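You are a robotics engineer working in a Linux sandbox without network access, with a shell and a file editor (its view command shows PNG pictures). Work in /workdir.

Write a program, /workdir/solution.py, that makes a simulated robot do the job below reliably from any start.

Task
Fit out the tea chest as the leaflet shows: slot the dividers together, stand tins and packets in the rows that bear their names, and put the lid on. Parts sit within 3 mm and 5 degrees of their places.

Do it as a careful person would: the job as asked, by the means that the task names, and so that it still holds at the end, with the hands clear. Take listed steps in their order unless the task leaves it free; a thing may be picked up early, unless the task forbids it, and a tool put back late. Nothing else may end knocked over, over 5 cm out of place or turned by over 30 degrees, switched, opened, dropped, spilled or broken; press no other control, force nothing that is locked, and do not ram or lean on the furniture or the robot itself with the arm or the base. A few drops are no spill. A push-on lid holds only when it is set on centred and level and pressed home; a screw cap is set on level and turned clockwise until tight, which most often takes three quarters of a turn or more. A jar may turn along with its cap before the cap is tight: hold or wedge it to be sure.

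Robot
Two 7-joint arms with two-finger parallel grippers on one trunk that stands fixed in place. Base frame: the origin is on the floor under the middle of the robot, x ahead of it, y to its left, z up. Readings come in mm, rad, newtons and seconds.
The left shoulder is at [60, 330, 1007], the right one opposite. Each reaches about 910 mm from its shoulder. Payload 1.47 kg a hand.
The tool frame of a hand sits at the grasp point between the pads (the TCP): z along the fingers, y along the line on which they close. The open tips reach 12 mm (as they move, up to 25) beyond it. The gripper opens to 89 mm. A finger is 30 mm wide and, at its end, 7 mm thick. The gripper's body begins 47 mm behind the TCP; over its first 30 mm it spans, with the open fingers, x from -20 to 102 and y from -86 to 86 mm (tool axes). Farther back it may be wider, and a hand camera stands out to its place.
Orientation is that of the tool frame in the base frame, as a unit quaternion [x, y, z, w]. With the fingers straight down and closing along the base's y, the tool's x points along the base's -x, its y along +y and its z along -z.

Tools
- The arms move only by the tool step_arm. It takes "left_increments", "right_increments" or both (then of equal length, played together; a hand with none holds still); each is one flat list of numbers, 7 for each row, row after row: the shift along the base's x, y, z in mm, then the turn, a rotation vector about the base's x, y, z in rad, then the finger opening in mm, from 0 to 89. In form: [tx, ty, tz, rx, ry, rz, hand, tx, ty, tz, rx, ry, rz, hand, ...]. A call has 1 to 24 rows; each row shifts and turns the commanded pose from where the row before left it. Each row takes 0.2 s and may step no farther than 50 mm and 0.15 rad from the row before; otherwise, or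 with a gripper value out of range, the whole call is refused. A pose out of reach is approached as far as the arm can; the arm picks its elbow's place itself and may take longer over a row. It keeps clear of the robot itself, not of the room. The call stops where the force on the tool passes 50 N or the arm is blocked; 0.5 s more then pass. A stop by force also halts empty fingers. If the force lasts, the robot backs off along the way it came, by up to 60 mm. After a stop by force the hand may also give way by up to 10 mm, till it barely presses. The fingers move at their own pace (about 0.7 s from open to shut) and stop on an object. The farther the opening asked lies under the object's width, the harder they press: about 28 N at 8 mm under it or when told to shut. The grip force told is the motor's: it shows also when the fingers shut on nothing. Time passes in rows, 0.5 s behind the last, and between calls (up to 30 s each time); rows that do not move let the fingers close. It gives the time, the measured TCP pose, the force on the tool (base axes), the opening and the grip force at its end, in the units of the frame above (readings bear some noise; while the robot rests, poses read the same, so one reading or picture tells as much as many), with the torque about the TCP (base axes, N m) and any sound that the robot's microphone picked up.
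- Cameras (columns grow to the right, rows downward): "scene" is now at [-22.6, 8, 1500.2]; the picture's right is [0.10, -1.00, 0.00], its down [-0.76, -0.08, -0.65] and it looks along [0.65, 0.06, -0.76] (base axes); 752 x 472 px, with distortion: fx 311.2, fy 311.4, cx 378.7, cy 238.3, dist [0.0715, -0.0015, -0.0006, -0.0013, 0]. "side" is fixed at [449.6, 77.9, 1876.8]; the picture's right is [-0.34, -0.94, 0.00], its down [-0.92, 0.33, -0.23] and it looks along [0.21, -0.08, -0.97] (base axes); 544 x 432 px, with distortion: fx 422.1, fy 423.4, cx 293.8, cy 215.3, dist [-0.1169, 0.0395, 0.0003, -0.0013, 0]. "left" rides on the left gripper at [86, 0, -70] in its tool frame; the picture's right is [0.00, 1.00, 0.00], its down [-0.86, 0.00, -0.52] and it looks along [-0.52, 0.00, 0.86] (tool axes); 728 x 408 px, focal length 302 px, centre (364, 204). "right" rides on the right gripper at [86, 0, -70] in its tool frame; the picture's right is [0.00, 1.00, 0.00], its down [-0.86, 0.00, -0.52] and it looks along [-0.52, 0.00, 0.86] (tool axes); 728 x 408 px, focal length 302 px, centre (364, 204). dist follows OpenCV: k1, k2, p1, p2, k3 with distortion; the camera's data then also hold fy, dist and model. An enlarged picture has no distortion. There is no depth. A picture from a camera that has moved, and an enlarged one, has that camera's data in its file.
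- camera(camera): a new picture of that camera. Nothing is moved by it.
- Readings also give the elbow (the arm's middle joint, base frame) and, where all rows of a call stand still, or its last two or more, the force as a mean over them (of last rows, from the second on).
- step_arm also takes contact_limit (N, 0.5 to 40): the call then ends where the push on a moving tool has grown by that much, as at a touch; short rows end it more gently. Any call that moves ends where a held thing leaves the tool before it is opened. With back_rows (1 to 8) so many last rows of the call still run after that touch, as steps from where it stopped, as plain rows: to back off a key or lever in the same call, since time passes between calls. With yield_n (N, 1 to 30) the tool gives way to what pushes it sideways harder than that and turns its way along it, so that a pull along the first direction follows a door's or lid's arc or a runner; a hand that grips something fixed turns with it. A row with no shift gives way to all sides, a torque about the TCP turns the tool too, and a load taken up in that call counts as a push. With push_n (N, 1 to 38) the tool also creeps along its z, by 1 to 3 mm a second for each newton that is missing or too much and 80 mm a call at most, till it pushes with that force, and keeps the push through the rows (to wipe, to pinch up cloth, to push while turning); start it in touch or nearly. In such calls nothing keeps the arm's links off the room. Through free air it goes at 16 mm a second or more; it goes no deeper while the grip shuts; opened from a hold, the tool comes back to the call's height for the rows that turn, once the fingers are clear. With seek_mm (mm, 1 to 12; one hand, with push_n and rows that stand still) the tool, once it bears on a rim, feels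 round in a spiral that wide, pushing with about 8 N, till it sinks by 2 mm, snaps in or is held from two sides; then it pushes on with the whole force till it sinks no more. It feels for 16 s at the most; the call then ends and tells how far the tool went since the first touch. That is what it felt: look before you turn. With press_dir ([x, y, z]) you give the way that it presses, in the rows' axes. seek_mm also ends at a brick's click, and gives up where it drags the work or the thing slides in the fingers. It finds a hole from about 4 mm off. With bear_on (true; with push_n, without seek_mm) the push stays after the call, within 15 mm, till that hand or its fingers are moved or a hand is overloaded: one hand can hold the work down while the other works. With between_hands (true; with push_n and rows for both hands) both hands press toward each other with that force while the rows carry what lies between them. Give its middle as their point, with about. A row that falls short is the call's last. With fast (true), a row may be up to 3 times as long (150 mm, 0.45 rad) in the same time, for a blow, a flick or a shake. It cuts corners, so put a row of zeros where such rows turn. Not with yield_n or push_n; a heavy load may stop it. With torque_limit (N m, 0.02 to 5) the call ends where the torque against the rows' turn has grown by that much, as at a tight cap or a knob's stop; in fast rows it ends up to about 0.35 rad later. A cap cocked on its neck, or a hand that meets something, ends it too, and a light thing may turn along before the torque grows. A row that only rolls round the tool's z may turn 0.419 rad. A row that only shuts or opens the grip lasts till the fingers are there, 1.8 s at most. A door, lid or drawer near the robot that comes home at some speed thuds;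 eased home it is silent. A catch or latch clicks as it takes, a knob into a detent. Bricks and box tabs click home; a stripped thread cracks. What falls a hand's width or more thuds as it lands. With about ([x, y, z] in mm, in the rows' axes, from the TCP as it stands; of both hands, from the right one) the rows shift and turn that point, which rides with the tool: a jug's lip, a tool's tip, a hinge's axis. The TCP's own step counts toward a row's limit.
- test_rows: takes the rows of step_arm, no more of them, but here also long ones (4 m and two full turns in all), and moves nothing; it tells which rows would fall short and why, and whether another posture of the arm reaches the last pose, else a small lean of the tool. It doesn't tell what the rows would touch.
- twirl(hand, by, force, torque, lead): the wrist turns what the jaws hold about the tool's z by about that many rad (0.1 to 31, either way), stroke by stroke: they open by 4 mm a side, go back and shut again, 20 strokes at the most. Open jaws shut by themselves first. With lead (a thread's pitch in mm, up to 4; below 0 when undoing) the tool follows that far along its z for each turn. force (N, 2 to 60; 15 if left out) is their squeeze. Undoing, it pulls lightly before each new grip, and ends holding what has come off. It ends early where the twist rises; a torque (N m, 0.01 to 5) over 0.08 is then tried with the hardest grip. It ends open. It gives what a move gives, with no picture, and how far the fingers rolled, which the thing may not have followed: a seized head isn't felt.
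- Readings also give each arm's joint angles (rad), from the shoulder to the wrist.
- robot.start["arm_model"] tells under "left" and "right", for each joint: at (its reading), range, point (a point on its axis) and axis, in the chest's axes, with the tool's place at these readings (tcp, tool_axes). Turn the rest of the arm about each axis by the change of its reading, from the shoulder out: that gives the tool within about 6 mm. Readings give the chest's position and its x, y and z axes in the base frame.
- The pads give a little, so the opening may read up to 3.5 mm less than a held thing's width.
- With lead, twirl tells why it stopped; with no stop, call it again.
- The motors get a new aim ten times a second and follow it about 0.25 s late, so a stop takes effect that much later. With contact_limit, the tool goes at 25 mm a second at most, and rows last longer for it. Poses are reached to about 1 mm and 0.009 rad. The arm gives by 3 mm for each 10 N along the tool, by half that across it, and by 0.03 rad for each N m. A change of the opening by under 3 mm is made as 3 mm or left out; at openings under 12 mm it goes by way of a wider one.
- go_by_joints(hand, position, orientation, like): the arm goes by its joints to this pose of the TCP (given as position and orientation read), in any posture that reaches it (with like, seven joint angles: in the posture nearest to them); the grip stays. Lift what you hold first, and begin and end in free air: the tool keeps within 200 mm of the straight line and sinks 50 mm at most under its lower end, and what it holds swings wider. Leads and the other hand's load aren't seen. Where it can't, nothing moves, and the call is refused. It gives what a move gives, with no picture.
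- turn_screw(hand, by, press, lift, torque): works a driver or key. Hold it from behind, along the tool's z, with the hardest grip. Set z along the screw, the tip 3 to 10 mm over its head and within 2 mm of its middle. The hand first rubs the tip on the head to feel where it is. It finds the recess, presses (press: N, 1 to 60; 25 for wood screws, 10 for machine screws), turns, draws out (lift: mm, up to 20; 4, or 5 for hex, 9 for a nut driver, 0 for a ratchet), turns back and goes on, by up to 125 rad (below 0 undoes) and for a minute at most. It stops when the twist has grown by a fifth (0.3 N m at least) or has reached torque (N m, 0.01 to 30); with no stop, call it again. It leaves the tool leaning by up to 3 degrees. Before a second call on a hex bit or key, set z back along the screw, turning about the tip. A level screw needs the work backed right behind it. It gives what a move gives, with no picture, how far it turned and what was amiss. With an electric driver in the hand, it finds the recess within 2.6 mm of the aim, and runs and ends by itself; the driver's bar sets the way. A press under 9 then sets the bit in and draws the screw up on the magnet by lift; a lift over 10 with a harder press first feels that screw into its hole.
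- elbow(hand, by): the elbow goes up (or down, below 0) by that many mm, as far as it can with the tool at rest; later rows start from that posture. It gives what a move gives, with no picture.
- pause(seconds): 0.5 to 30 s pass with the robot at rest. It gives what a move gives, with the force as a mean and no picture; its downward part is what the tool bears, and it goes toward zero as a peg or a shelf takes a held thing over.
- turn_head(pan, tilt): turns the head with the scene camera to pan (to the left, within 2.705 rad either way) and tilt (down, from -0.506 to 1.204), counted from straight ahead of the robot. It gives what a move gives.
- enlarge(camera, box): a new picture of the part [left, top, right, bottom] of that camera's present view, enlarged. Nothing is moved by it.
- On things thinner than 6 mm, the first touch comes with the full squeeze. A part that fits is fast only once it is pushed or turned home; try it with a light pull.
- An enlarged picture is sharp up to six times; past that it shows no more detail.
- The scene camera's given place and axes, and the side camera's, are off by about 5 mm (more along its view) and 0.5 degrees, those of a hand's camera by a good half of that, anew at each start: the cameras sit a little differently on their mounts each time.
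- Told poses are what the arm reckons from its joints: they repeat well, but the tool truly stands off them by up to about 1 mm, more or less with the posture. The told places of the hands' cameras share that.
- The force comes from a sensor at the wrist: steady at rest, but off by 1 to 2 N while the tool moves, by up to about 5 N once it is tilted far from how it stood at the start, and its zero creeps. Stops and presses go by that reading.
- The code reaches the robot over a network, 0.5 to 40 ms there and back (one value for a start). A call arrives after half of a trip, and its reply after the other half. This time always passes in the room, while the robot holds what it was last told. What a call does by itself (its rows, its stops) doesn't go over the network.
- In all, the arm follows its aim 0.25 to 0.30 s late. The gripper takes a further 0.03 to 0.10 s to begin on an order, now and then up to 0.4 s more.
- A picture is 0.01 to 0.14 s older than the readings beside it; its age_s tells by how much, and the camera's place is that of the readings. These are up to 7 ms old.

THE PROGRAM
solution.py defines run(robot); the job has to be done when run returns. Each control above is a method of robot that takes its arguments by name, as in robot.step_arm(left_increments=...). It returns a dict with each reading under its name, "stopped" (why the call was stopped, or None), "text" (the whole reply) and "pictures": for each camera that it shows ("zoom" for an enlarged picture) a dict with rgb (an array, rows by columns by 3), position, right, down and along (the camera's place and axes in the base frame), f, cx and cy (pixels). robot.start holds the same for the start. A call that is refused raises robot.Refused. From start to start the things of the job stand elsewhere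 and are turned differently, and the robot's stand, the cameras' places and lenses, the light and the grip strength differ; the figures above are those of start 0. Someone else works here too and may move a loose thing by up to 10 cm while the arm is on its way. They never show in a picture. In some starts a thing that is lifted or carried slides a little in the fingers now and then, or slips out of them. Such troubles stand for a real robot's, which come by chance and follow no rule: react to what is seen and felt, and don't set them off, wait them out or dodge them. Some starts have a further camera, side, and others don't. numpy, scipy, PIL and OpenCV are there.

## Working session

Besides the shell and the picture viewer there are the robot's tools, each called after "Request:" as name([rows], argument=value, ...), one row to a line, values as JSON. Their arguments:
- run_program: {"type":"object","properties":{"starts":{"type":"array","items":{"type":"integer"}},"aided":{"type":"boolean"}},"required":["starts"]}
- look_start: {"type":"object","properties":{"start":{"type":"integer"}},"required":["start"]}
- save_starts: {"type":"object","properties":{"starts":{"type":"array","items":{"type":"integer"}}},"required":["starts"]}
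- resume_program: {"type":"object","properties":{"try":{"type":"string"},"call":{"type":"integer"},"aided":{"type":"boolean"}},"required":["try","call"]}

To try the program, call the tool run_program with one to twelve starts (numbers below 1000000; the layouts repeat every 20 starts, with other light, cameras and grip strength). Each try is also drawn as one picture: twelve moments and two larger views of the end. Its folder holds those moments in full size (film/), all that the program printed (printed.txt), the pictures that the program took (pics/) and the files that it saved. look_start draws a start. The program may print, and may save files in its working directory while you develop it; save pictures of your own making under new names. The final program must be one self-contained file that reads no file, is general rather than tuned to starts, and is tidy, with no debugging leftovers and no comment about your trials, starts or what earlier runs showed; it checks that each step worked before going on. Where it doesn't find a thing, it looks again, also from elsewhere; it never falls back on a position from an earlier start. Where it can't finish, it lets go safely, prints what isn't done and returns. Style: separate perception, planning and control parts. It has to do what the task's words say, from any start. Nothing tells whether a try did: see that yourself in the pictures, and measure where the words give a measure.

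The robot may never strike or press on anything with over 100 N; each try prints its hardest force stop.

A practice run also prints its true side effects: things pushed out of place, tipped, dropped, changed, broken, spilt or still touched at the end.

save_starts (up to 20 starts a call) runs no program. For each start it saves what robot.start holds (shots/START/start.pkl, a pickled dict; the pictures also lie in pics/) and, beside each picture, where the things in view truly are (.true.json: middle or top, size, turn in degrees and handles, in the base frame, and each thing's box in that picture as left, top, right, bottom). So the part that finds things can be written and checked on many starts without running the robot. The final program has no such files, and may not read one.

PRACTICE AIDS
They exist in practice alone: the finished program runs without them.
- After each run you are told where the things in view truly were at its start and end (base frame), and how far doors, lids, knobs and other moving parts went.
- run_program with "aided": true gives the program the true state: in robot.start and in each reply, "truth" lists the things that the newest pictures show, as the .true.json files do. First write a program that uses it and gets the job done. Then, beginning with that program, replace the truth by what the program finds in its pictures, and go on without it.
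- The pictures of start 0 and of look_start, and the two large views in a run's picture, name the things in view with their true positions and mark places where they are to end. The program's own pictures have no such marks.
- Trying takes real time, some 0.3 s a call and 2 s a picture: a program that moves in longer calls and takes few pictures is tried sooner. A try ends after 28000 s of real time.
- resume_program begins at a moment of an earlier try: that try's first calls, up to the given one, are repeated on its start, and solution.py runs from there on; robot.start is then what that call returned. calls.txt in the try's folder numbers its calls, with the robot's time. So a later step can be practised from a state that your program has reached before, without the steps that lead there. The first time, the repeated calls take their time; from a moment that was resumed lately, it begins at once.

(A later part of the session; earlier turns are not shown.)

View /workdir/v/scene0.png

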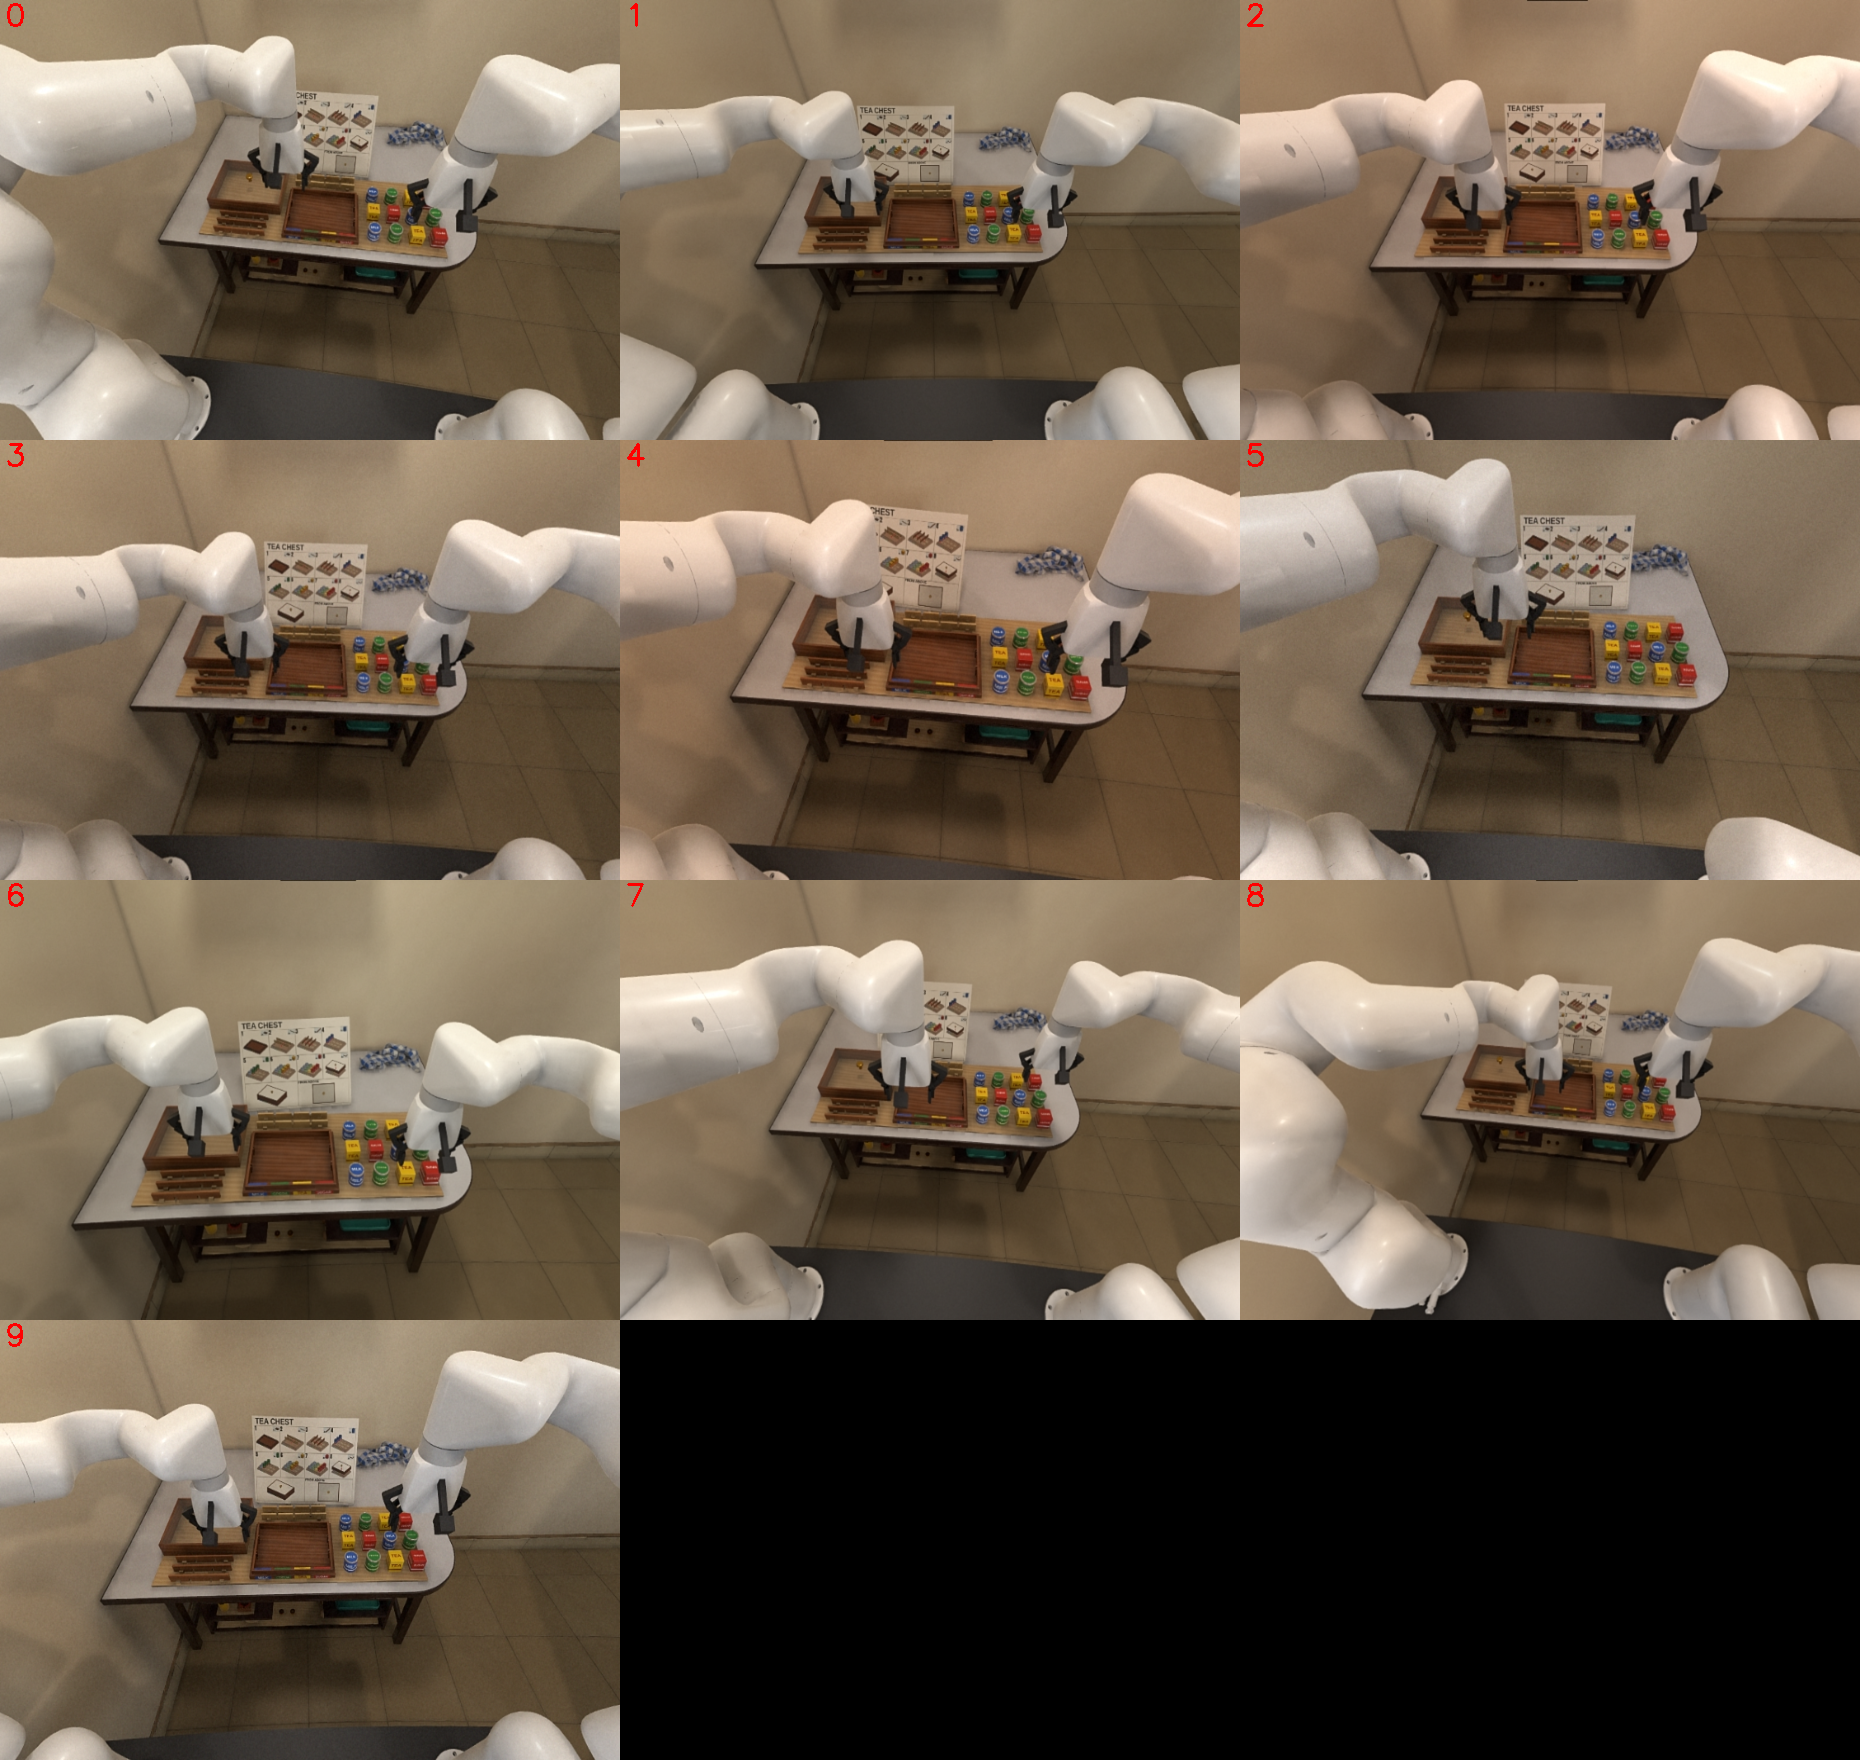

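```bash
cd /workdir; python3 -c "
import json,glob,pickle
import numpy as np
for s in range(20):
    T={}
    for f in glob.glob(f'shots/{s}/pics/*.true.json'):
        for t in json.load(open(f))['things']:
            T[(t['name'],tuple(t['centre']),t['yaw'])]=t
    d=pickle.load(open(f'shots/{s}/start.pkl','rb'))
    print(s,len(T),hash(tuple(sorted(T))),d['left_position'],d['right_position'],d['chest position'],d['head pan, tilt'],list(d['pictures']), d['pictures']['scene']['rgb'].shape,d['pictures']['left']['rgb'].shape,d['pictures']['left']['f'])
"
```

```text
0 16 4386698567175456785 [474.4, 130.2, 1054.4] [398.6, -235.7, 1064.7] [0.0, -0.0, 1006.9] [0.099, 0.862] ['scene', 'right', 'left', 'side'] (472, 752, 3) (408, 728, 3) 301.9
1 16 4386698567175456785 [494.3, 202.3, 985.1] [453.4, -277.6, 998.0] [0.1, -0.1, 1006.9] [-0.007, 0.843] ['scene', 'right', 'left', 'side'] (472, 752, 3) (408, 728, 3) 301.9
2 16 4386698567175456785 [434.2, 160.6, 1026.1] [391.0, -248.3, 1078.2] [-0.1, 0.0, 1007.0] [0.016, 0.831] ['scene', 'right', 'left', 'side'] (472, 752, 3) (408, 728, 3) 301.9
3 16 4386698567175456785 [435.8, 155.7, 1003.5] [400.3, -231.8, 1040.7] [0.1, 0.1, 1007.0] [0.031, 0.817] ['scene', 'right', 'left', 'side'] (472, 752, 3) (408, 728, 3) 301.9
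4 16 4386698567175456785 [433.3, 162.4, 998.8] [395.5, -241.5, 1057.6] [-0.1, 0.0, 1007.0] [0.079, 0.838] ['scene', 'right', 'left', 'side'] (472, 752, 3) (408, 728, 3) 301.9
5 16 4386698567175456785 [444.9, 128.0, 1057.7] [323.2, -632.0, 1017.6] [0.1, -0.0, 1006.8] [0.054, 0.86] ['scene', 'right', 'left', 'side'] (472, 752, 3) (408, 728, 3) 301.9
6 16 4386698567175456785 [494.0, 203.3, 996.9] [455.6, -268.2, 983.6] [-0.0, -0.1, 1007.2] [-0.033, 0.682] ['scene', 'right', 'left', 'side'] (472, 752, 3) (408, 728, 3) 301.9
7 16 4386698567175456785 [384.4, 76.2, 1071.2] [556.8, -300.0, 980.3] [-0.1, 0.0, 1007.0] [0.065, 0.848] ['scene', 'right', 'left', 'side'] (472, 752, 3) (408, 728, 3) 301.9
8 16 4386698567175456785 [454.0, 90.7, 999.4] [408.8, -217.5, 1077.9] [0.1, -0.0, 1007.0] [0.11, 0.864] ['scene', 'right', 'left', 'side'] (472, 752, 3) (408, 728, 3) 301.9
9 16 4386698567175456785 [496.5, 196.5, 982.3] [427.3, -245.8, 1077.8] [0.1, 0.2, 1007.0] [-0.017, 0.826] ['scene', 'right', 'left', 'side'] (472, 752, 3) (408, 728, 3) 301.9
10 16 4386698567175456785 [438.5, 147.0, 988.3] [388.9, -251.1, 1049.3] [0.1, 0.2, 1006.8] [-0.019, 0.82] ['scene', 'right', 'left', 'side'] (472, 752, 3) (408, 728, 3) 301.9
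11 16 4386698567175456785 [450.7, 105.6, 1054.1] [322.8, -632.3, 1073.4] [0.0, 0.1, 1006.9] [0.065, 0.848] ['scene', 'right', 'left', 'side'] (472, 752, 3) (408, 728, 3) 301.9
12 16 4386698567175456785 [375.3, 111.2, 1070.4] [533.5, -314.2, 982.1] [0.1, -0.1, 1007.2] [-0.042, 0.843] ['scene', 'right', 'left', 'side'] (472, 752, 3) (408, 728, 3) 301.9
13 16 4386698567175456785 [443.7, 131.6, 986.1] [494.7, -314.3, 976.6] [-0.0, -0.0, 1007.1] [0.014, 0.824] ['scene', 'right', 'left', 'side'] (472, 752, 3) (408, 728, 3) 301.9
14 16 4386698567175456785 [436.7, 155.3, 1058.4] [567.3, -283.1, 1012.3] [0.1, 0.0, 1007.1] [0.106, 0.7] ['scene', 'right', 'left', 'side'] (472, 752, 3) (408, 728, 3) 301.9
15 16 4386698567175456785 [445.6, 124.4, 985.2] [402.1, -229.1, 1050.3] [-0.1, -0.0, 1007.0] [0.103, 0.836] ['scene', 'right', 'left', 'side'] (472, 752, 3) (408, 728, 3) 301.9
16 16 4386698567175456785 [431.4, 167.6, 1047.4] [322.8, -632.3, 1045.6] [-0.2, 0.0, 1007.2] [0.056, 0.826] ['scene', 'right', 'left', 'side'] (472, 752, 3) (408, 728, 3) 301.9
17 16 4386698567175456785 [448.8, 113.5, 1006.3] [322.9, -632.4, 1043.6] [-0.2, -0.1, 1007.0] [-0.014, 0.831] ['scene', 'right', 'left', 'side'] (472, 752, 3) (408, 728, 3) 301.9
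18 16 4386698567175456785 [383.4, 80.3, 1070.6] [441.8, -262.7, 1077.9] [0.1, 0.0, 1006.9] [0.023, 0.827] ['scene', 'right', 'left', 'side'] (472, 752, 3) (408, 728, 3) 301.9
19 16 4386698567175456785 [451.9, 98.8, 996.2] [503.9, -264.1, 993.6] [0.0, 0.1, 1007.0] [-0.044, 0.845] ['scene', 'right', 'left', 'side'] (472, 752, 3) (408, 728, 3) 301.9
```

```bash
cd /workdir; cat > solution.py <<'EOF'
import numpy as np, cv2, pickle
from scipy.spatial.transform import Rotation as Rot

def run(robot):
    st = dict(robot.start)
    def go(hand, p, R, opening=89):
        nonlocal st
        p0 = np.array(st[hand+'_position']); R0 = Rot.from_quat(st[hand+'_orientation'])
        d = np.array(p)-p0; w = (R*R0.inv()).as_rotvec()
        n = int(max(np.ceil(np.linalg.norm(d)/45), np.ceil(np.linalg.norm(w)/0.14), 1))
        rows = (list(d/n)+list(w/n)+[opening])*n
        r = robot.step_arm(**{hand+'_increments': [float(x) for x in rows]})
        st.update(r)
        print(r['text'], list(r['pictures']))
        return r
    down = Rot.from_quat([0,1,0,0])
    go('left', [420, 400, 1050], down)
    go('right', [420, -500, 1050], down)
    r = robot.turn_head(pan=0.0, tilt=0.75); print(r['text'], list(r['pictures']))
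    r = robot.camera(camera='scene'); print(r['text'], list(r))
    pic = r['pictures']['scene']
    def proj(pic, P):
        d = np.array(P)-pic['position']
        return pic['cx']+pic['f']*d@pic['right']/(d@pic['along']), pic['cy']+pic['f']*d@pic['down']/(d@pic['along'])
    for P,w in (([980,40,830],70),([690,40,740],70),([700,345,740],70),([690,-270,740],70)):
        u,v = proj(pic,P)
        r = robot.enlarge(camera='scene', box=[int(u-w),int(v-w*0.8),int(u+w),int(v+w*0.8)])
        print(r['text'], {k:(x if k!='rgb' else x.shape) for k,x in r['pictures']['zoom'].items()})
    tilt = lambda a: Rot.from_rotvec([0,a,0])*down
    go('left', [740, 40, 950], down); 
    r = robot.camera(camera='left')
    r = robot.enlarge(camera='left', box=[180,200,550,408])
    go('left', [780, 40, 950], tilt(-0.5)); 
    r = robot.camera(camera='left')
    r = robot.enlarge(camera='left', box=[182,100,546,304])
    go('left', [600, 40, 900], down); r = robot.camera(camera='left')
    go('left', [640, 40, 880], tilt(0.54)); r = robot.camera(camera='left')
    go('left', [560, 345, 880], down); r = robot.camera(camera='left')
    go('left', [700, 345, 930], down); r = robot.camera(camera='left')
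EOF
```

```text
(no output)
```

Request:
run_program(starts=[0], aided=true)

```text
start 0: the program ran to its end; ended at 19 s after 22 calls; force stops 0; side effects: none; picture: runs/002_start0/film.png
truly, at the start (base frame, mm): milk tin middle [769.0, -160.0, 752.0], turned -90.0 degrees; milk tin middle [684.0, -312.0, 752.0], turned -90.0 degrees; milk tin middle [599.0, -160.0, 752.0], turned -90.0 degrees; cocoa tin middle [769.0, -236.0, 754.0], turned -90.0 degrees; cocoa tin middle [684.0, -388.0, 754.0], turned -90.0 degrees; cocoa tin middle [599.0, -236.0, 754.0], turned -90.0 degrees; tea packet middle [769.0, -312.0, 753.0], turned -90.0 degrees; tea packet middle [684.0, -160.0, 753.0], turned -90.0 degrees; tea packet middle [599.0, -312.0, 753.0], turned -90.0 degrees; sugar packet middle [769.0, -388.0, 753.0], turned -90.0 degrees; sugar packet middle [684.0, -236.0, 753.0], turned -90.0 degrees; sugar packet middle [599.0, -388.0, 753.0], turned -90.0 degrees; long divider middle [819.0, 40.0, 742.0], turned -90.0 degrees; long divider middle [859.0, 40.0, 742.0], turned -90.0 degrees; short divider middle [558.0, 345.0, 742.0], turned -90.0 degrees; short divider middle [594.0, 345.0, 742.0], turned -90.0 degrees
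truly, at the end (base frame, mm): milk tin middle [769.0, -160.0, 752.0], turned -90.0 degrees; milk tin middle [684.0, -312.0, 752.0], turned -90.0 degrees; milk tin middle [599.0, -160.0, 752.0], turned -90.0 degrees; cocoa tin middle [769.0, -236.0, 754.0], turned -90.0 degrees; cocoa tin middle [684.0, -388.0, 754.0], turned -90.0 degrees; cocoa tin middle [599.0, -236.0, 754.0], turned -90.0 degrees; tea packet middle [769.0, -312.0, 753.0], turned -90.0 degrees; tea packet middle [684.0, -160.0, 753.0], turned -90.0 degrees; tea packet middle [599.0, -312.0, 753.0], turned -90.0 degrees; sugar packet middle [769.0, -388.0, 753.0], turned -90.0 degrees; sugar packet middle [684.0, -236.0, 753.0], turned -90.0 degrees; sugar packet middle [599.0, -388.0, 753.0], turned -90.0 degrees; long divider middle [819.0, 40.0, 742.0], turned -90.0 degrees; long divider middle [859.0, 40.0, 742.0], turned -90.0 degrees; short divider middle [558.0, 345.0, 742.0], turned -90.0 degrees; short divider middle [594.0, 345.0, 742.0], turned -90.0 degrees
 -0.001, -0.167]
left_wrist_force: [0.1, 0.1, 0.0]
left_moment: [-0.01, 0.0, 0.01]
left_opening: 88.7
left_grasp_force: 0.1
left_joint angles: [0.468, 1.129, -0.195, 0.506, 0.304, 1.827, -2.754]
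left_elbow: [320.9, 209.9, 1085.9]
left hand out of reach, approached as far as the arm can: row 3 (row 3: the arm is stretched; short by 7.0 mm and 0.07 rad)
right_position: [420.1, -499.7, 1049.5]
right_orientation: [0.001, 1.0, -0.001, 0.001]
right_wrist_force: [-0.1, -0.1, 0.3]
right_moment: [0.01, -0.02, 0.0]
right_opening: 88.7
right_grasp_force: 0.0
right_joint angles: [1.11, -0.897, -1.035, 2.028, -0.742, 1.653, -2.915]
right_elbow: [6.0, -540.0, 1211.1]
left joints allow a turn about the tool's z of: [0.349, -5.934]
chest position: [0.0, -0.0, 1006.9]
chest axes: [[1.0, 0.0, 0.0], [0.0, 1.0, 0.0], [0.0, 0.0, 1.0]]
head pan, tilt: [-0.002, 0.75] []
time_s: 17.1
left_position: [559.6, 343.7, 880.7]
left_orientation: [0.002, 1.0, 0.0, 0.002]
left_wrist_force: [0.0, -0.5, -0.3]
left_moment: [0.04, 0.0, 0.01]
left_opening: 88.7
left_grasp_force: 0.0
left_joint angles: [-0.541, 0.229, 0.539, 2.056, -0.15, 0.89, -3.065]
left_elbow: [168.0, 364.0, 1281.9]
right_position: [420.0, -499.9, 1049.4]
right_orientation: [0.001, 1.0, 0.0, 0.001]
right_wrist_force: [0.3, -0.1, -0.4]
right_moment: [0.01, 0.03, 0.01]
right_opening: 88.7
right_grasp_force: 0.1
right_joint angles: [1.11, -0.897, -1.035, 2.028, -0.742, 1.653, -2.916]
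right_elbow: [6.0, -540.0, 1211.1]
left joints allow a turn about the tool's z of: [0.0, -6.283]
chest position: [-0.1, -0.1, 1006.9]
chest axes: [[1.0, 0.0, 0.0], [0.0, 1.0, 0.0001], [0.0, -0.0001, 1.0]]
head pan, tilt: [-0.002, 0.75] []
time_s: 19.3
left_position: [699.9, 346.4, 930.6]
left_orientation: [-0.004, 1.0, -0.002, -0.002]
left_wrist_force: [0.2, -0.1, 0.0]
left_moment: [0.02, 0.02, 0.01]
left_opening: 88.7
left_grasp_force: 0.1
left_joint angles: [-0.335, 0.679, 0.471, 1.253, -0.298, 1.281, -3.004]
left_elbow: [276.0, 380.0, 1205.9]
right_position: [420.2, -499.7, 1049.5]
right_orientation: [0.001, 1.0, -0.001, 0.001]
right_wrist_force: [0.1, 0.3, -0.3]
right_moment: [-0.05, 0.01, 0.0]
right_opening: 88.7
right_grasp_force: 0.1
right_joint angles: [1.11, -0.897, -1.035, 2.028, -0.742, 1.653, -2.915]
right_elbow: [6.0, -540.0, 1211.1]
left joints allow a turn about the tool's z of: [0.175, -6.283]
chest position: [0.1, -0.0, 1006.9]
chest axes: [[1.0, 0.0, -0.0001], [0.0, 1.0, 0.0], [0.0001, 0.0, 1.0]]
head pan, tilt: [-0.002, 0.75] []
```

```bash
cd /workdir; ls -R runs/002_start0; cat runs/002_start0/calls.txt; grep -v -E "^(right_|chest|head|left_(wrist|moment|open|grasp))" runs/002_start0/printed.txt | cut -c1-420
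```

```text
runs/002_start0:
calls.txt
film
film.png
pics
printed.txt
solution.py

runs/002_start0/film:
00_0s.png
01_0s.png
02_6s.png
03_6s.png
04_6s.png
05_6s.png
06_13s.png
07_13s.png
08_19s.png
09_19s.png
10_19s.png
11_19s.png

runs/002_start0/pics:
000_left.json
000_left.png
000_right.json
000_right.png
000_scene.json
000_scene.png
000_side.json
000_side.png
005_scene.json
005_scene.png
006_zoom.json
006_zoom.png
007_zoom.json
007_zoom.png
008_zoom.json
008_zoom.png
009_zoom.json
009_zoom.png
011_left.json
011_left.png
012_zoom.json
012_zoom.png
014_left.json
014_left.png
015_zoom.json
015_zoom.png
018_left.json
018_left.png
020_left.json
020_left.png
022_left.json
022_left.png
025_left.json
025_left.png
1 2.8 s step_arm
2 4.6 s step_arm
3 5.7 s turn_head
4 5.7 s camera
5 5.7 s enlarge
6 5.8 s enlarge
7 5.8 s enlarge
8 5.9 s enlarge
9 8.7 s step_arm
10 8.7 s camera
11 8.8 s enlarge
12 10.3 s step_arm
13 10.3 s camera
14 10.3 s enlarge
15 12.7 s step_arm
16 12.8 s camera
17 14.9 s step_arm
18 15.0 s camera
19 17.1 s step_arm
20 17.2 s camera
21 19.3 s step_arm
22 19.4 s camera
time_s: 2.8
left_position: [420.5, 399.0, 1051.0]
left_orientation: [0.0, 1.0, 0.0, 0.0]
left_joint angles: [0.597, -0.492, -0.627, 2.166, -0.284, 1.393, -3.06]
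left_elbow: [-6.0, 412.0, 1285.1]
left joints allow a turn about the tool's z of: [0.873, -6.283]
time_s: 4.6
left_position: [420.5, 399.5, 1050.8]
left_orientation: [0.0, 1.0, 0.0, 0.0]
left_joint angles: [0.597, -0.492, -0.627, 2.166, -0.284, 1.393, -3.06]
left_elbow: [-6.0, 412.0, 1285.1]
right joints allow a turn about the tool's z of: [6.283, -0.524]
time_s: 5.7
left_position: [420.5, 399.4, 1050.8]
left_orientation: [0.0, 1.0, 0.0, 0.0]
left_joint angles: [0.597, -0.492, -0.627, 2.166, -0.284, 1.393, -3.06]
left_elbow: [-6.0, 412.0, 1285.1]
taken ['stopped', 'text', 'taken', 'truth', 'pictures']
4.25 times; it has an f, cx and cy of its own {'position': array([-1.6600e+01, -1.0000e-01,  1.5094e+03]), 'right': array([-0.0014, -1.    ,  0.    ]), 'down': array([-0.6825,  0.0009, -0.7309]), 'along': array([ 0.7309, -0.001 , -0.6825]), 'f': 1321.8, 'cx': 424.7, 'cy': 438.9, 'age_s': 0.106, 'rgb': (472, 752, 3)}
4.23 times; it has an f, cx and cy of its own {'position': array([-1.6600e+01, -1.0000e-01,  1.5094e+03]), 'right': array([-0.0014, -1.    ,  0.    ]), 'down': array([-0.6825,  0.001 , -0.7309]), 'along': array([ 0.7309, -0.001 , -0.6825]), 'f': 1316.3, 'cx': 428.6, 'cy': 136.1, 'age_s': 0.099, 'rgb': (472, 752, 3)}
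4.23 times; it has an f, cx and cy of its own {'position': array([-1.6600e+01, -1.0000e-01,  1.5094e+03]), 'right': array([-0.0014, -1.    ,  0.    ]), 'down': array([-0.6825,  0.001 , -0.7309]), 'along': array([ 0.7309, -0.001 , -0.6825]), 'f': 1316.3, 'cx': 805.7, 'cy': 144.6, 'age_s': 0.106, 'rgb': (472, 752, 3)}
4.23 times; it has an f, cx and cy of its own {'position': array([-1.6600e+01, -1.0000e-01,  1.5094e+03]), 'right': array([-0.0014, -1.    ,  0.    ]), 'down': array([-0.6825,  0.001 , -0.7309]), 'along': array([ 0.7309, -0.001 , -0.6825]), 'f': 1316.3, 'cx': 40.8, 'cy': 136.1, 'age_s': 0.113, 'rgb': (472, 752, 3)}
time_s: 8.7
left_position: [705.1, 77.6, 959.8]
left_orientation: [0.0, 1.0, 0.001, 0.0]
left_joint angles: [0.466, 1.077, -0.415, 0.435, 0.363, 1.663, -2.847]
left_elbow: [320.1, 223.0, 1103.0]
left hand out of reach, approached as far as the arm can: row 10 (row 10: the arm is stretched; short by 7.0 mm and 0.0 rad)
left joints allow a turn about the tool's z of: [0.175, -5.934]
time_s: 10.3
left_position: [780.1, 40.0, 950.0]
left_orientation: [0.001, 0.969, 0.001, 0.246]
left_joint angles: [0.744, 0.895, -0.569, 1.058, 0.298, 0.824, -2.831]
left_elbow: [268.0, 177.0, 1156.1]
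left joints allow a turn about the tool's z of: [0.524, -6.109]
time_s: 12.7
left_position: [600.3, 40.3, 899.8]
left_orientation: [0.0, 1.0, 0.0, 0.002]
left_joint angles: [0.871, 0.593, -0.499, 1.491, 0.298, 1.129, -2.824]
left_elbow: [209.2, 191.9, 1224.0]
left joints allow a turn about the tool's z of: [0.349, -6.283]
time_s: 14.9
left_position: [622.9, 41.0, 887.1]
left_orientation: [0.0, 0.986, -0.001, -0.167]
left_joint angles: [0.468, 1.129, -0.195, 0.506, 0.304, 1.827, -2.754]
left_elbow: [320.9, 209.9, 1085.9]
left hand out of reach, approached as far as the arm can: row 3 (row 3: the arm is stretched; short by 7.0 mm and 0.07 rad)
left joints allow a turn about the tool's z of: [0.349, -5.934]
time_s: 17.1
left_position: [559.6, 343.7, 880.7]
left_orientation: [0.002, 1.0, 0.0, 0.002]
left_joint angles: [-0.541, 0.229, 0.539, 2.056, -0.15, 0.89, -3.065]
left_elbow: [168.0, 364.0, 1281.9]
left joints allow a turn about the tool's z of: [0.0, -6.283]
time_s: 19.3
left_position: [699.9, 346.4, 930.6]
left_orientation: [-0.004, 1.0, -0.002, -0.002]
left_joint angles: [-0.335, 0.679, 0.471, 1.253, -0.298, 1.281, -3.004]
left_elbow: [276.0, 380.0, 1205.9]
left joints allow a turn about the tool's z of: [0.175, -6.283]
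```

View /workdir/runs/002_start0/pics/006_zoom.png

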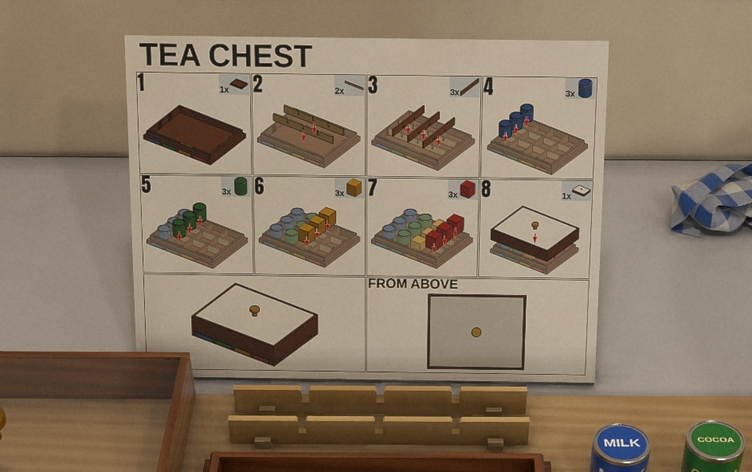

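View /workdir/runs/002_start0/pics/007_zoom.png

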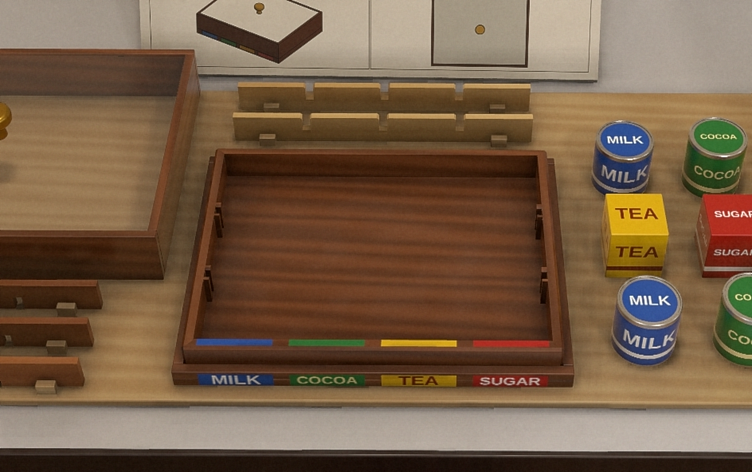

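View /workdir/runs/002_start0/pics/008_zoom.png

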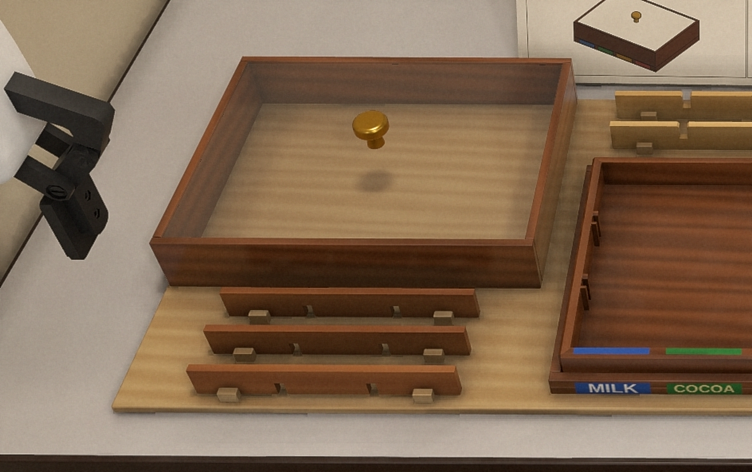

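View /workdir/runs/002_start0/pics/009_zoom.png

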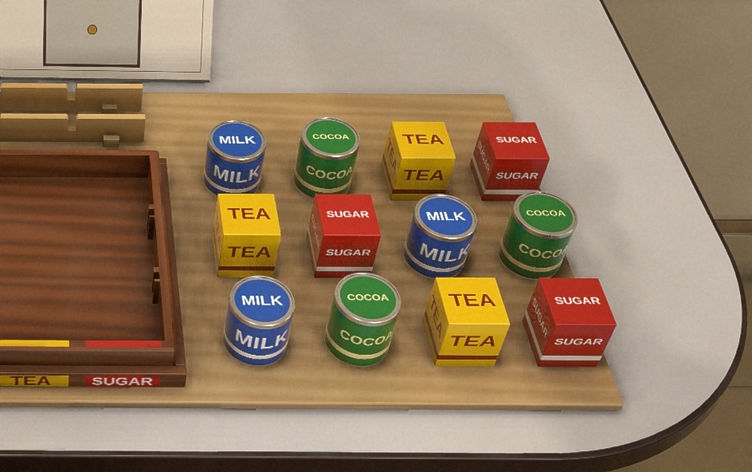

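View /workdir/runs/002_start0/pics/014_left.png

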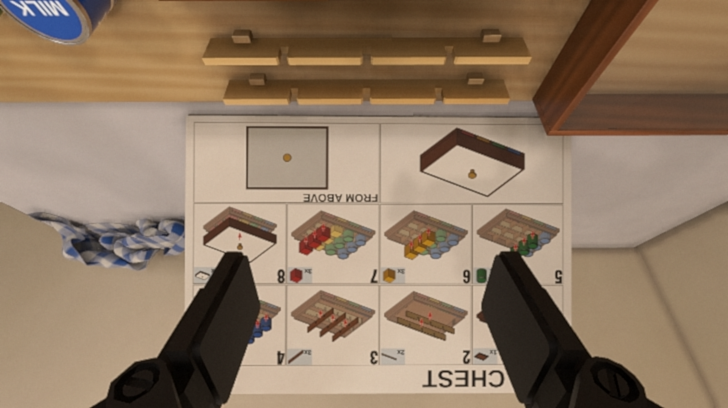

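View /workdir/runs/002_start0/pics/015_zoom.png

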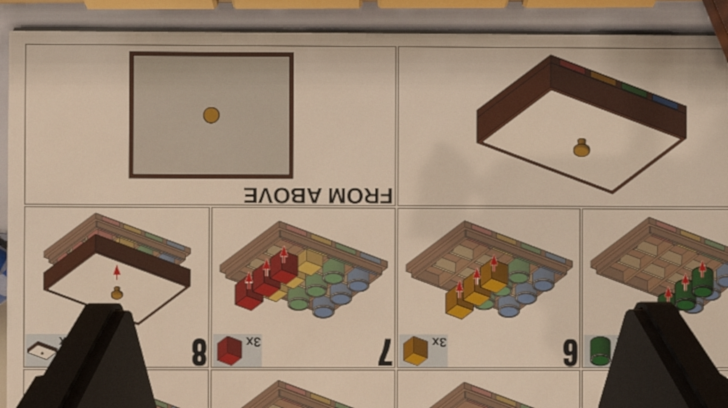

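View /workdir/runs/002_start0/pics/018_left.png

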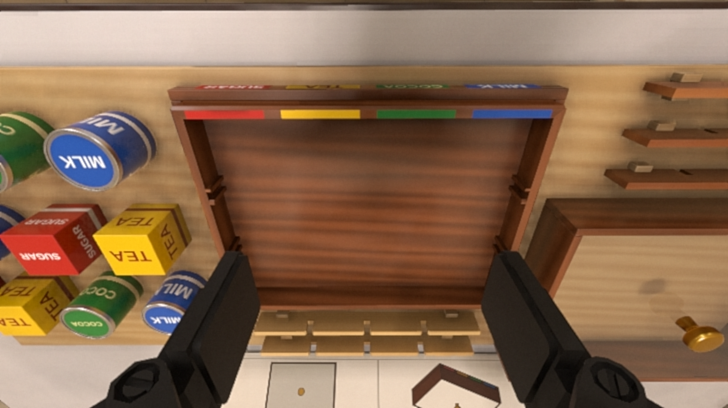

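View /workdir/runs/002_start0/pics/022_left.png

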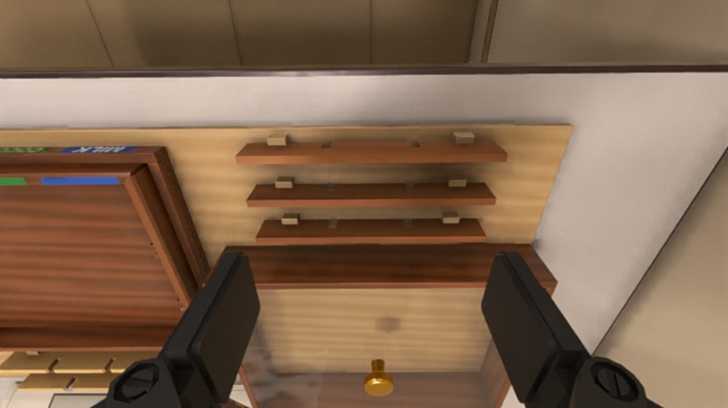

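```bash
cd /workdir; mkdir -p dev; cat > dev/base.py <<'EOF'
import numpy as np, cv2, pickle
from scipy.spatial.transform import Rotation as Rot
FLIP = Rot.from_quat([1,0,0,0])
def ori(yaw=0, tilt=0, roll=0):
    """flipped hand; roll about tool z, tilt forward, then yaw about vertical (degrees)"""
    return Rot.from_euler('z',yaw,degrees=True)*Rot.from_euler('y',-tilt,degrees=True)*FLIP*Rot.from_euler('z',roll,degrees=True)
class Dev:
    def __init__(s, robot):
        s.r=robot; s.st=dict(robot.start); s.log=[]
        s.cmd={h:(np.array(s.st[h+'_position'],float),Rot.from_quat(s.st[h+'_orientation'])) for h in('left','right')}
        s.op={h:s.st[h+'_opening'] for h in('left','right')}
    def pose(s,h): return np.array(s.st[h+'_position'],float),Rot.from_quat(s.st[h+'_orientation'])
    def show(s,h,tag=''):
        r=s.st; p,R=s.pose(h); c,Rc=s.cmd[h]
        extra=[l for l in r['text'].split('\n') if not l.startswith(('left_','right_','chest','head','time_s'))and 'joints allow' not in l]
        print(tag,h,r['time_s'],p,'err',np.round(p-c,1),np.round((R*Rc.inv()).as_rotvec(),3),'F',r[h+'_wrist_force'],'M',r[h+'_moment'],'op',r[h+'_opening'],r[h+'_grasp_force'],'q',r[h+'_joint angles'],r['stopped'],extra)
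    def go(s,h,p=None,R=None,op=None,step=45,turn=0.14,hold=0,tag='',**kw):
        p0,R0=s.cmd[h]
        p=p0 if p is None else np.array(p,float); R=R0 if R is None else R
        if op is not None: s.op[h]=op
        d=p-p0; w=(R*R0.inv()).as_rotvec()
        n=int(max(np.ceil(np.linalg.norm(d)/step),np.ceil(np.linalg.norm(w)/turn),1))
        rows=[list(d/n)+list(w/n)+[s.op[h]]]*n+[[0]*6+[s.op[h]]]*hold
        for i in range(0,len(rows),24):
            r=s.r.step_arm(**{h+'_increments':[float(x) for row in rows[i:i+24] for x in row]},**kw)
            s.st.update(r)
            if r['stopped']: break
        s.cmd[h]=(p,R); s.show(h,tag)
        if r['stopped'] or 'out of reach' in r['text']: s.cmd[h]=s.pose(h)
        return r
    def pause(s,t,h,tag=''):
        s.st.update(s.r.pause(seconds=t)); s.show(h,'pause '+tag)
    def snap(s,cam,name,box=None):
        r=s.r.camera(camera=cam) if box is None else s.r.enlarge(camera=cam,box=[int(b) for b in box])
        pic=r['pictures'][cam if box is None else 'zoom']
        s.log.append(dict(name=name,cam=cam,pic=pic,truth=r.get('truth'),st={k:v for k,v in s.st.items() if k not in('pictures','truth','arm_model')}))
        cv2.imwrite(f'x_{name}.png',pic['rgb'][:,:,::-1])
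        return pic
    def zoom_at(s,cam,name,P,w,pic):
        d=np.array(P)-pic['position']; u=pic['cx']+pic['f']*d@pic['right']/(d@pic['along']); v=pic['cy']+pic['f']*d@pic['down']/(d@pic['along'])
        H,W=pic['rgb'].shape[:2]; hh=w*H/W
        u=np.clip(u,w,W-w); v=np.clip(v,hh,H-hh)
        return s.snap(cam,name,[u-w,v-hh,u+w,v+hh])
    def flip(s):
        for h,sg in(('left',-1),('right',1)):
            p,R=s.cmd[h]
            s.go(h,[430,-sg*300,1000],R*Rot.from_rotvec([0,0,sg*1.57]))
            s.go(h,[500,-sg*300,980],ori(0,20))
    def save(s): pickle.dump(s.log,open('log.pkl','wb'))
EOF
cat > dev/e1.py <<'EOF'
def run(robot):
    d=Dev(robot); d.flip()
    d.r.turn_head(pan=0.0,tilt=0.75)
    L='left'
    d.go(L,[640,60,900],ori(0,31),hold=2); d.pause(1,L); p=d.snap(L,'chest_top')
    d.zoom_at(L,'groove_l',[715,170,755],75,p)
    d.zoom_at(L,'groove_r',[715,-90,755],75,p)
    d.go(L,[680,140,800],ori(0,31),hold=2); d.pause(1,L); p=d.snap(L,'chest_close')
    d.zoom_at(L,'groove_close',[715,170,755],70,p)
    d.go(L,[760,90,830],ori(0,45),hold=2); d.pause(1,L); p=d.snap(L,'long_top')
    d.zoom_at(L,'long_hold',[839,130,740],75,p)
    d.go(L,[760,90,800],ori(0,65),hold=2); d.pause(1,L); p=d.snap(L,'long_tilt')
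    d.zoom_at(L,'long_hold2',[839,120,740],75,p)
    d.go(L,[640,200,900],ori(0,31))
    d.go(L,[520,280,800],ori(0,31),hold=2); d.pause(1,L); p=d.snap(L,'short_top')
    d.zoom_at(L,'short_hold',[558,280,740],62,p)
    d.go(L,[430,300,760],ori(0,75),hold=2); d.pause(1,L); p=d.snap(L,'short_side')
    d.zoom_at(L,'short_side_z',[522,295,740],75,p)
    d.go(L,[450,300,900],ori(0,31))
    d.go(L,[700,345,900],ori(0,31),hold=2); d.pause(1,L); p=d.snap(L,'lid_top')
    d.go(L,[600,345,860],ori(0,70),hold=2); d.pause(1,L); p=d.snap(L,'lid_side')
    d.zoom_at(L,'knob',[740,345,800],62,p)
    # the fingers, seen by the other hand
    d.go(L,[520,100,950],ori(0,0,90),hold=2)
    d.go('right',[520,-80,900],ori(90,110),hold=2)
    for op in (89,45,8):
        d.go(L,op=op,hold=4); p=d.snap('right',f'fing{op}'); d.zoom_at('right',f'fingz{op}',[520,100,960],110,p); d.snap(L,f'own{op}')
    d.go(L,[520,100,950],ori(0,0,0),hold=2,op=30)
    p=d.snap('right',f'fing_side'); d.zoom_at('right',f'fingz_side',[520,100,960],110,p)
    d.save()
EOF
cat dev/base.py dev/e1.py > solution.py
```

```text
(no output)
```

Request:
run_program(starts=[0], aided=true)

```text
start 0: the program ran to its end; ended at 64 s after 56 calls; force stops 0; side effects: none; picture: runs/003_start0/film.png
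truly, at the start (base frame, mm): milk tin middle [769.0, -160.0, 752.0], turned -90.0 degrees; milk tin middle [684.0, -312.0, 752.0], turned -90.0 degrees; milk tin middle [599.0, -160.0, 752.0], turned -90.0 degrees; cocoa tin middle [769.0, -236.0, 754.0], turned -90.0 degrees; cocoa tin middle [684.0, -388.0, 754.0], turned -90.0 degrees; cocoa tin middle [599.0, -236.0, 754.0], turned -90.0 degrees; tea packet middle [769.0, -312.0, 753.0], turned -90.0 degrees; tea packet middle [684.0, -160.0, 753.0], turned -90.0 degrees; tea packet middle [599.0, -312.0, 753.0], turned -90.0 degrees; sugar packet middle [769.0, -388.0, 753.0], turned -90.0 degrees; sugar packet middle [684.0, -236.0, 753.0], turned -90.0 degrees; sugar packet middle [599.0, -388.0, 753.0], turned -90.0 degrees; long divider middle [819.0, 40.0, 742.0], turned -90.0 degrees; long divider middle [859.0, 40.0, 742.0], turned -90.0 degrees; short divider middle [558.0, 345.0, 742.0], turned -90.0 degrees; short divider middle [594.0, 345.0, 742.0], turned -90.0 degrees
truly, at the end (base frame, mm): milk tin middle [769.0, -160.0, 752.0], turned -90.0 degrees; milk tin middle [684.0, -312.0, 752.0], turned -90.0 degrees; milk tin middle [599.0, -160.0, 752.0], turned -90.0 degrees; cocoa tin middle [769.0, -236.0, 754.0], turned -90.0 degrees; cocoa tin middle [684.0, -388.0, 754.0], turned -90.0 degrees; cocoa tin middle [599.0, -236.0, 754.0], turned -90.0 degrees; tea packet middle [769.0, -312.0, 753.0], turned -90.0 degrees; tea packet middle [684.0, -160.0, 753.0], turned -90.0 degrees; tea packet middle [599.0, -312.0, 753.0], turned -90.0 degrees; sugar packet middle [769.0, -388.0, 753.0], turned -90.0 degrees; sugar packet middle [684.0, -236.0, 753.0], turned -90.0 degrees; sugar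 packet middle [599.0, -388.0, 753.0], turned -90.0 degrees; long divider middle [819.0, 40.0, 742.0], turned -90.0 degrees; long divider middle [859.0, 40.0, 742.0], turned -90.0 degrees; short divider middle [558.0, 345.0, 742.0], turned -90.0 degrees; short divider middle [594.0, 345.0, 742.0], turned -90.0 degrees
-0.182, 0.475, 0.272, 2.976, -3.047, 1.609, 3.044] None []
pause  left 36.4 [429.6 300.6 759.6] err [-0.4  0.6 -0.4] [-0.001  0.002  0.004] F [0.8, -0.7, -0.1] M [0.04, 0.02, 0.12] op 88.7 0.0 q [-0.182, 0.475, 0.272, 2.976, -3.046, 1.609, 3.044] None []
 left 37.5 [433.8 300.1 790.7] err [-1.620e+01  1.000e-01 -1.093e+02] [-0.001 -0.604  0.002] F [0.7, -0.8, -0.1] M [0.06, 0.04, 0.13] op 88.7 0.0 q [-0.604, 0.094, 0.723, 2.978, -2.99, 1.061, 3.06] None ['left hand out of reach, approached as far as the arm can: row 2 (row 2: joint 7 at its end (1 is at the shoulder); short by 16.0 mm and 0.087 rad)']
 left 40.6 [700.3 345.4 900.1] err [0.3 0.4 0.1] [-0.003  0.001 -0.003] F [0.4, -0.2, -0.1] M [0.01, 0.05, 0.03] op 88.7 0.1 q [-0.672, 0.463, 0.66, 1.96, -0.674, 0.325, 0.449] None []
pause  left 42.1 [700.3 345.4 900. ] err [0.3 0.4 0. ] [-0.003  0.001 -0.003] F [0.4, -0.2, -0.1] M [0.0, 0.05, 0.02] op 88.7 0.1 q [-0.67, 0.463, 0.658, 1.96, -0.674, 0.325, 0.45] None []
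 left 44.6 [599.8 345.4 860.2] err [-0.2  0.4  0.2] [-0.003  0.002  0.   ] F [0.8, -0.4, -0.1] M [0.02, 0.04, 0.08] op 88.7 0.0 q [0.323, 0.658, -0.41, 2.545, -0.098, -1.251, 0.264] None []
pause  left 46.1 [599.9 345.3 860.1] err [-0.1  0.3  0.1] [-0.003  0.002 -0.002] F [0.6, -0.5, 0.0] M [0.03, 0.05, 0.09] op 88.7 0.0 q [0.323, 0.658, -0.41, 2.545, -0.098, -1.251, 0.264] None []
 left 50.2 [520.9 100.  949.7] err [ 0.9  0.  -0.3] [0.001 0.001 0.003] F [0.1, 0.2, 0.0] M [-0.03, 0.02, 0.01] op 88.7 0.0 q [0.693, 0.803, -0.522, 1.004, -2.772, -1.419, 1.827] None []
 right 54.1 [518.9 -80.3 900. ] err [-1.1 -0.3  0. ] [ 0.002 -0.    -0.005] F [-0.2, 0.0, 0.2] M [-0.02, -0.08, 0.06] op 88.7 0.1 q [1.895, -2.016, -1.831, 2.135, 0.012, 0.691, -1.967] None []
 left 55.7 [520.7 100.1 949.5] err [ 0.7  0.1 -0.5] [0.001 0.001 0.003] F [0.1, 0.4, 0.0] M [-0.07, 0.01, 0.01] op 88.7 0.0 q [0.693, 0.803, -0.522, 1.005, -2.772, -1.419, 1.827] None []
 left 57.8 [520.7 100.1 949.5] err [ 0.7  0.1 -0.5] [0.001 0.001 0.003] F [0.0, 0.2, -0.1] M [-0.03, 0.0, 0.01] op 44.9 0.1 q [0.693, 0.803, -0.522, 1.005, -2.772, -1.419, 1.827] None []
 left 60.0 [520.7 100.1 949.5] err [ 0.7  0.1 -0.5] [0.001 0.001 0.003] F [0.1, 0.2, 0.1] M [-0.04, 0.01, 0.01] op 7.1 0.0 q [0.693, 0.803, -0.522, 1.005, -2.772, -1.419, 1.827] None []
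 left 63.5 [520.  100.1 949.6] err [ 0.   0.1 -0.4] [-0.006  0.002 -0.002] F [-0.1, 0.1, -0.2] M [-0.02, -0.01, 0.01] op 30.3 0.0 q [0.962, 1.061, -1.34, 1.096, -2.121, -1.618, 3.054] None []
```

```bash
cd /workdir; ls runs runs/003*; 
```

```text
runs:
002_start0
003_start0

runs/003_start0:
calls.txt
film
film.png
log.pkl
pics
printed.txt
solution.py
x_chest_close.png
x_chest_top.png
x_fing45.png
x_fing8.png
x_fing89.png
x_fing_side.png
x_fingz45.png
x_fingz8.png
x_fingz89.png
x_fingz_side.png
x_groove_close.png
x_groove_l.png
x_groove_r.png
x_knob.png
x_lid_side.png
x_lid_top.png
x_long_hold.png
x_long_hold2.png
x_long_tilt.png
x_long_top.png
x_own45.png
x_own8.png
x_own89.png
x_short_hold.png
x_short_side.png
x_short_side_z.png
x_short_top.png
```

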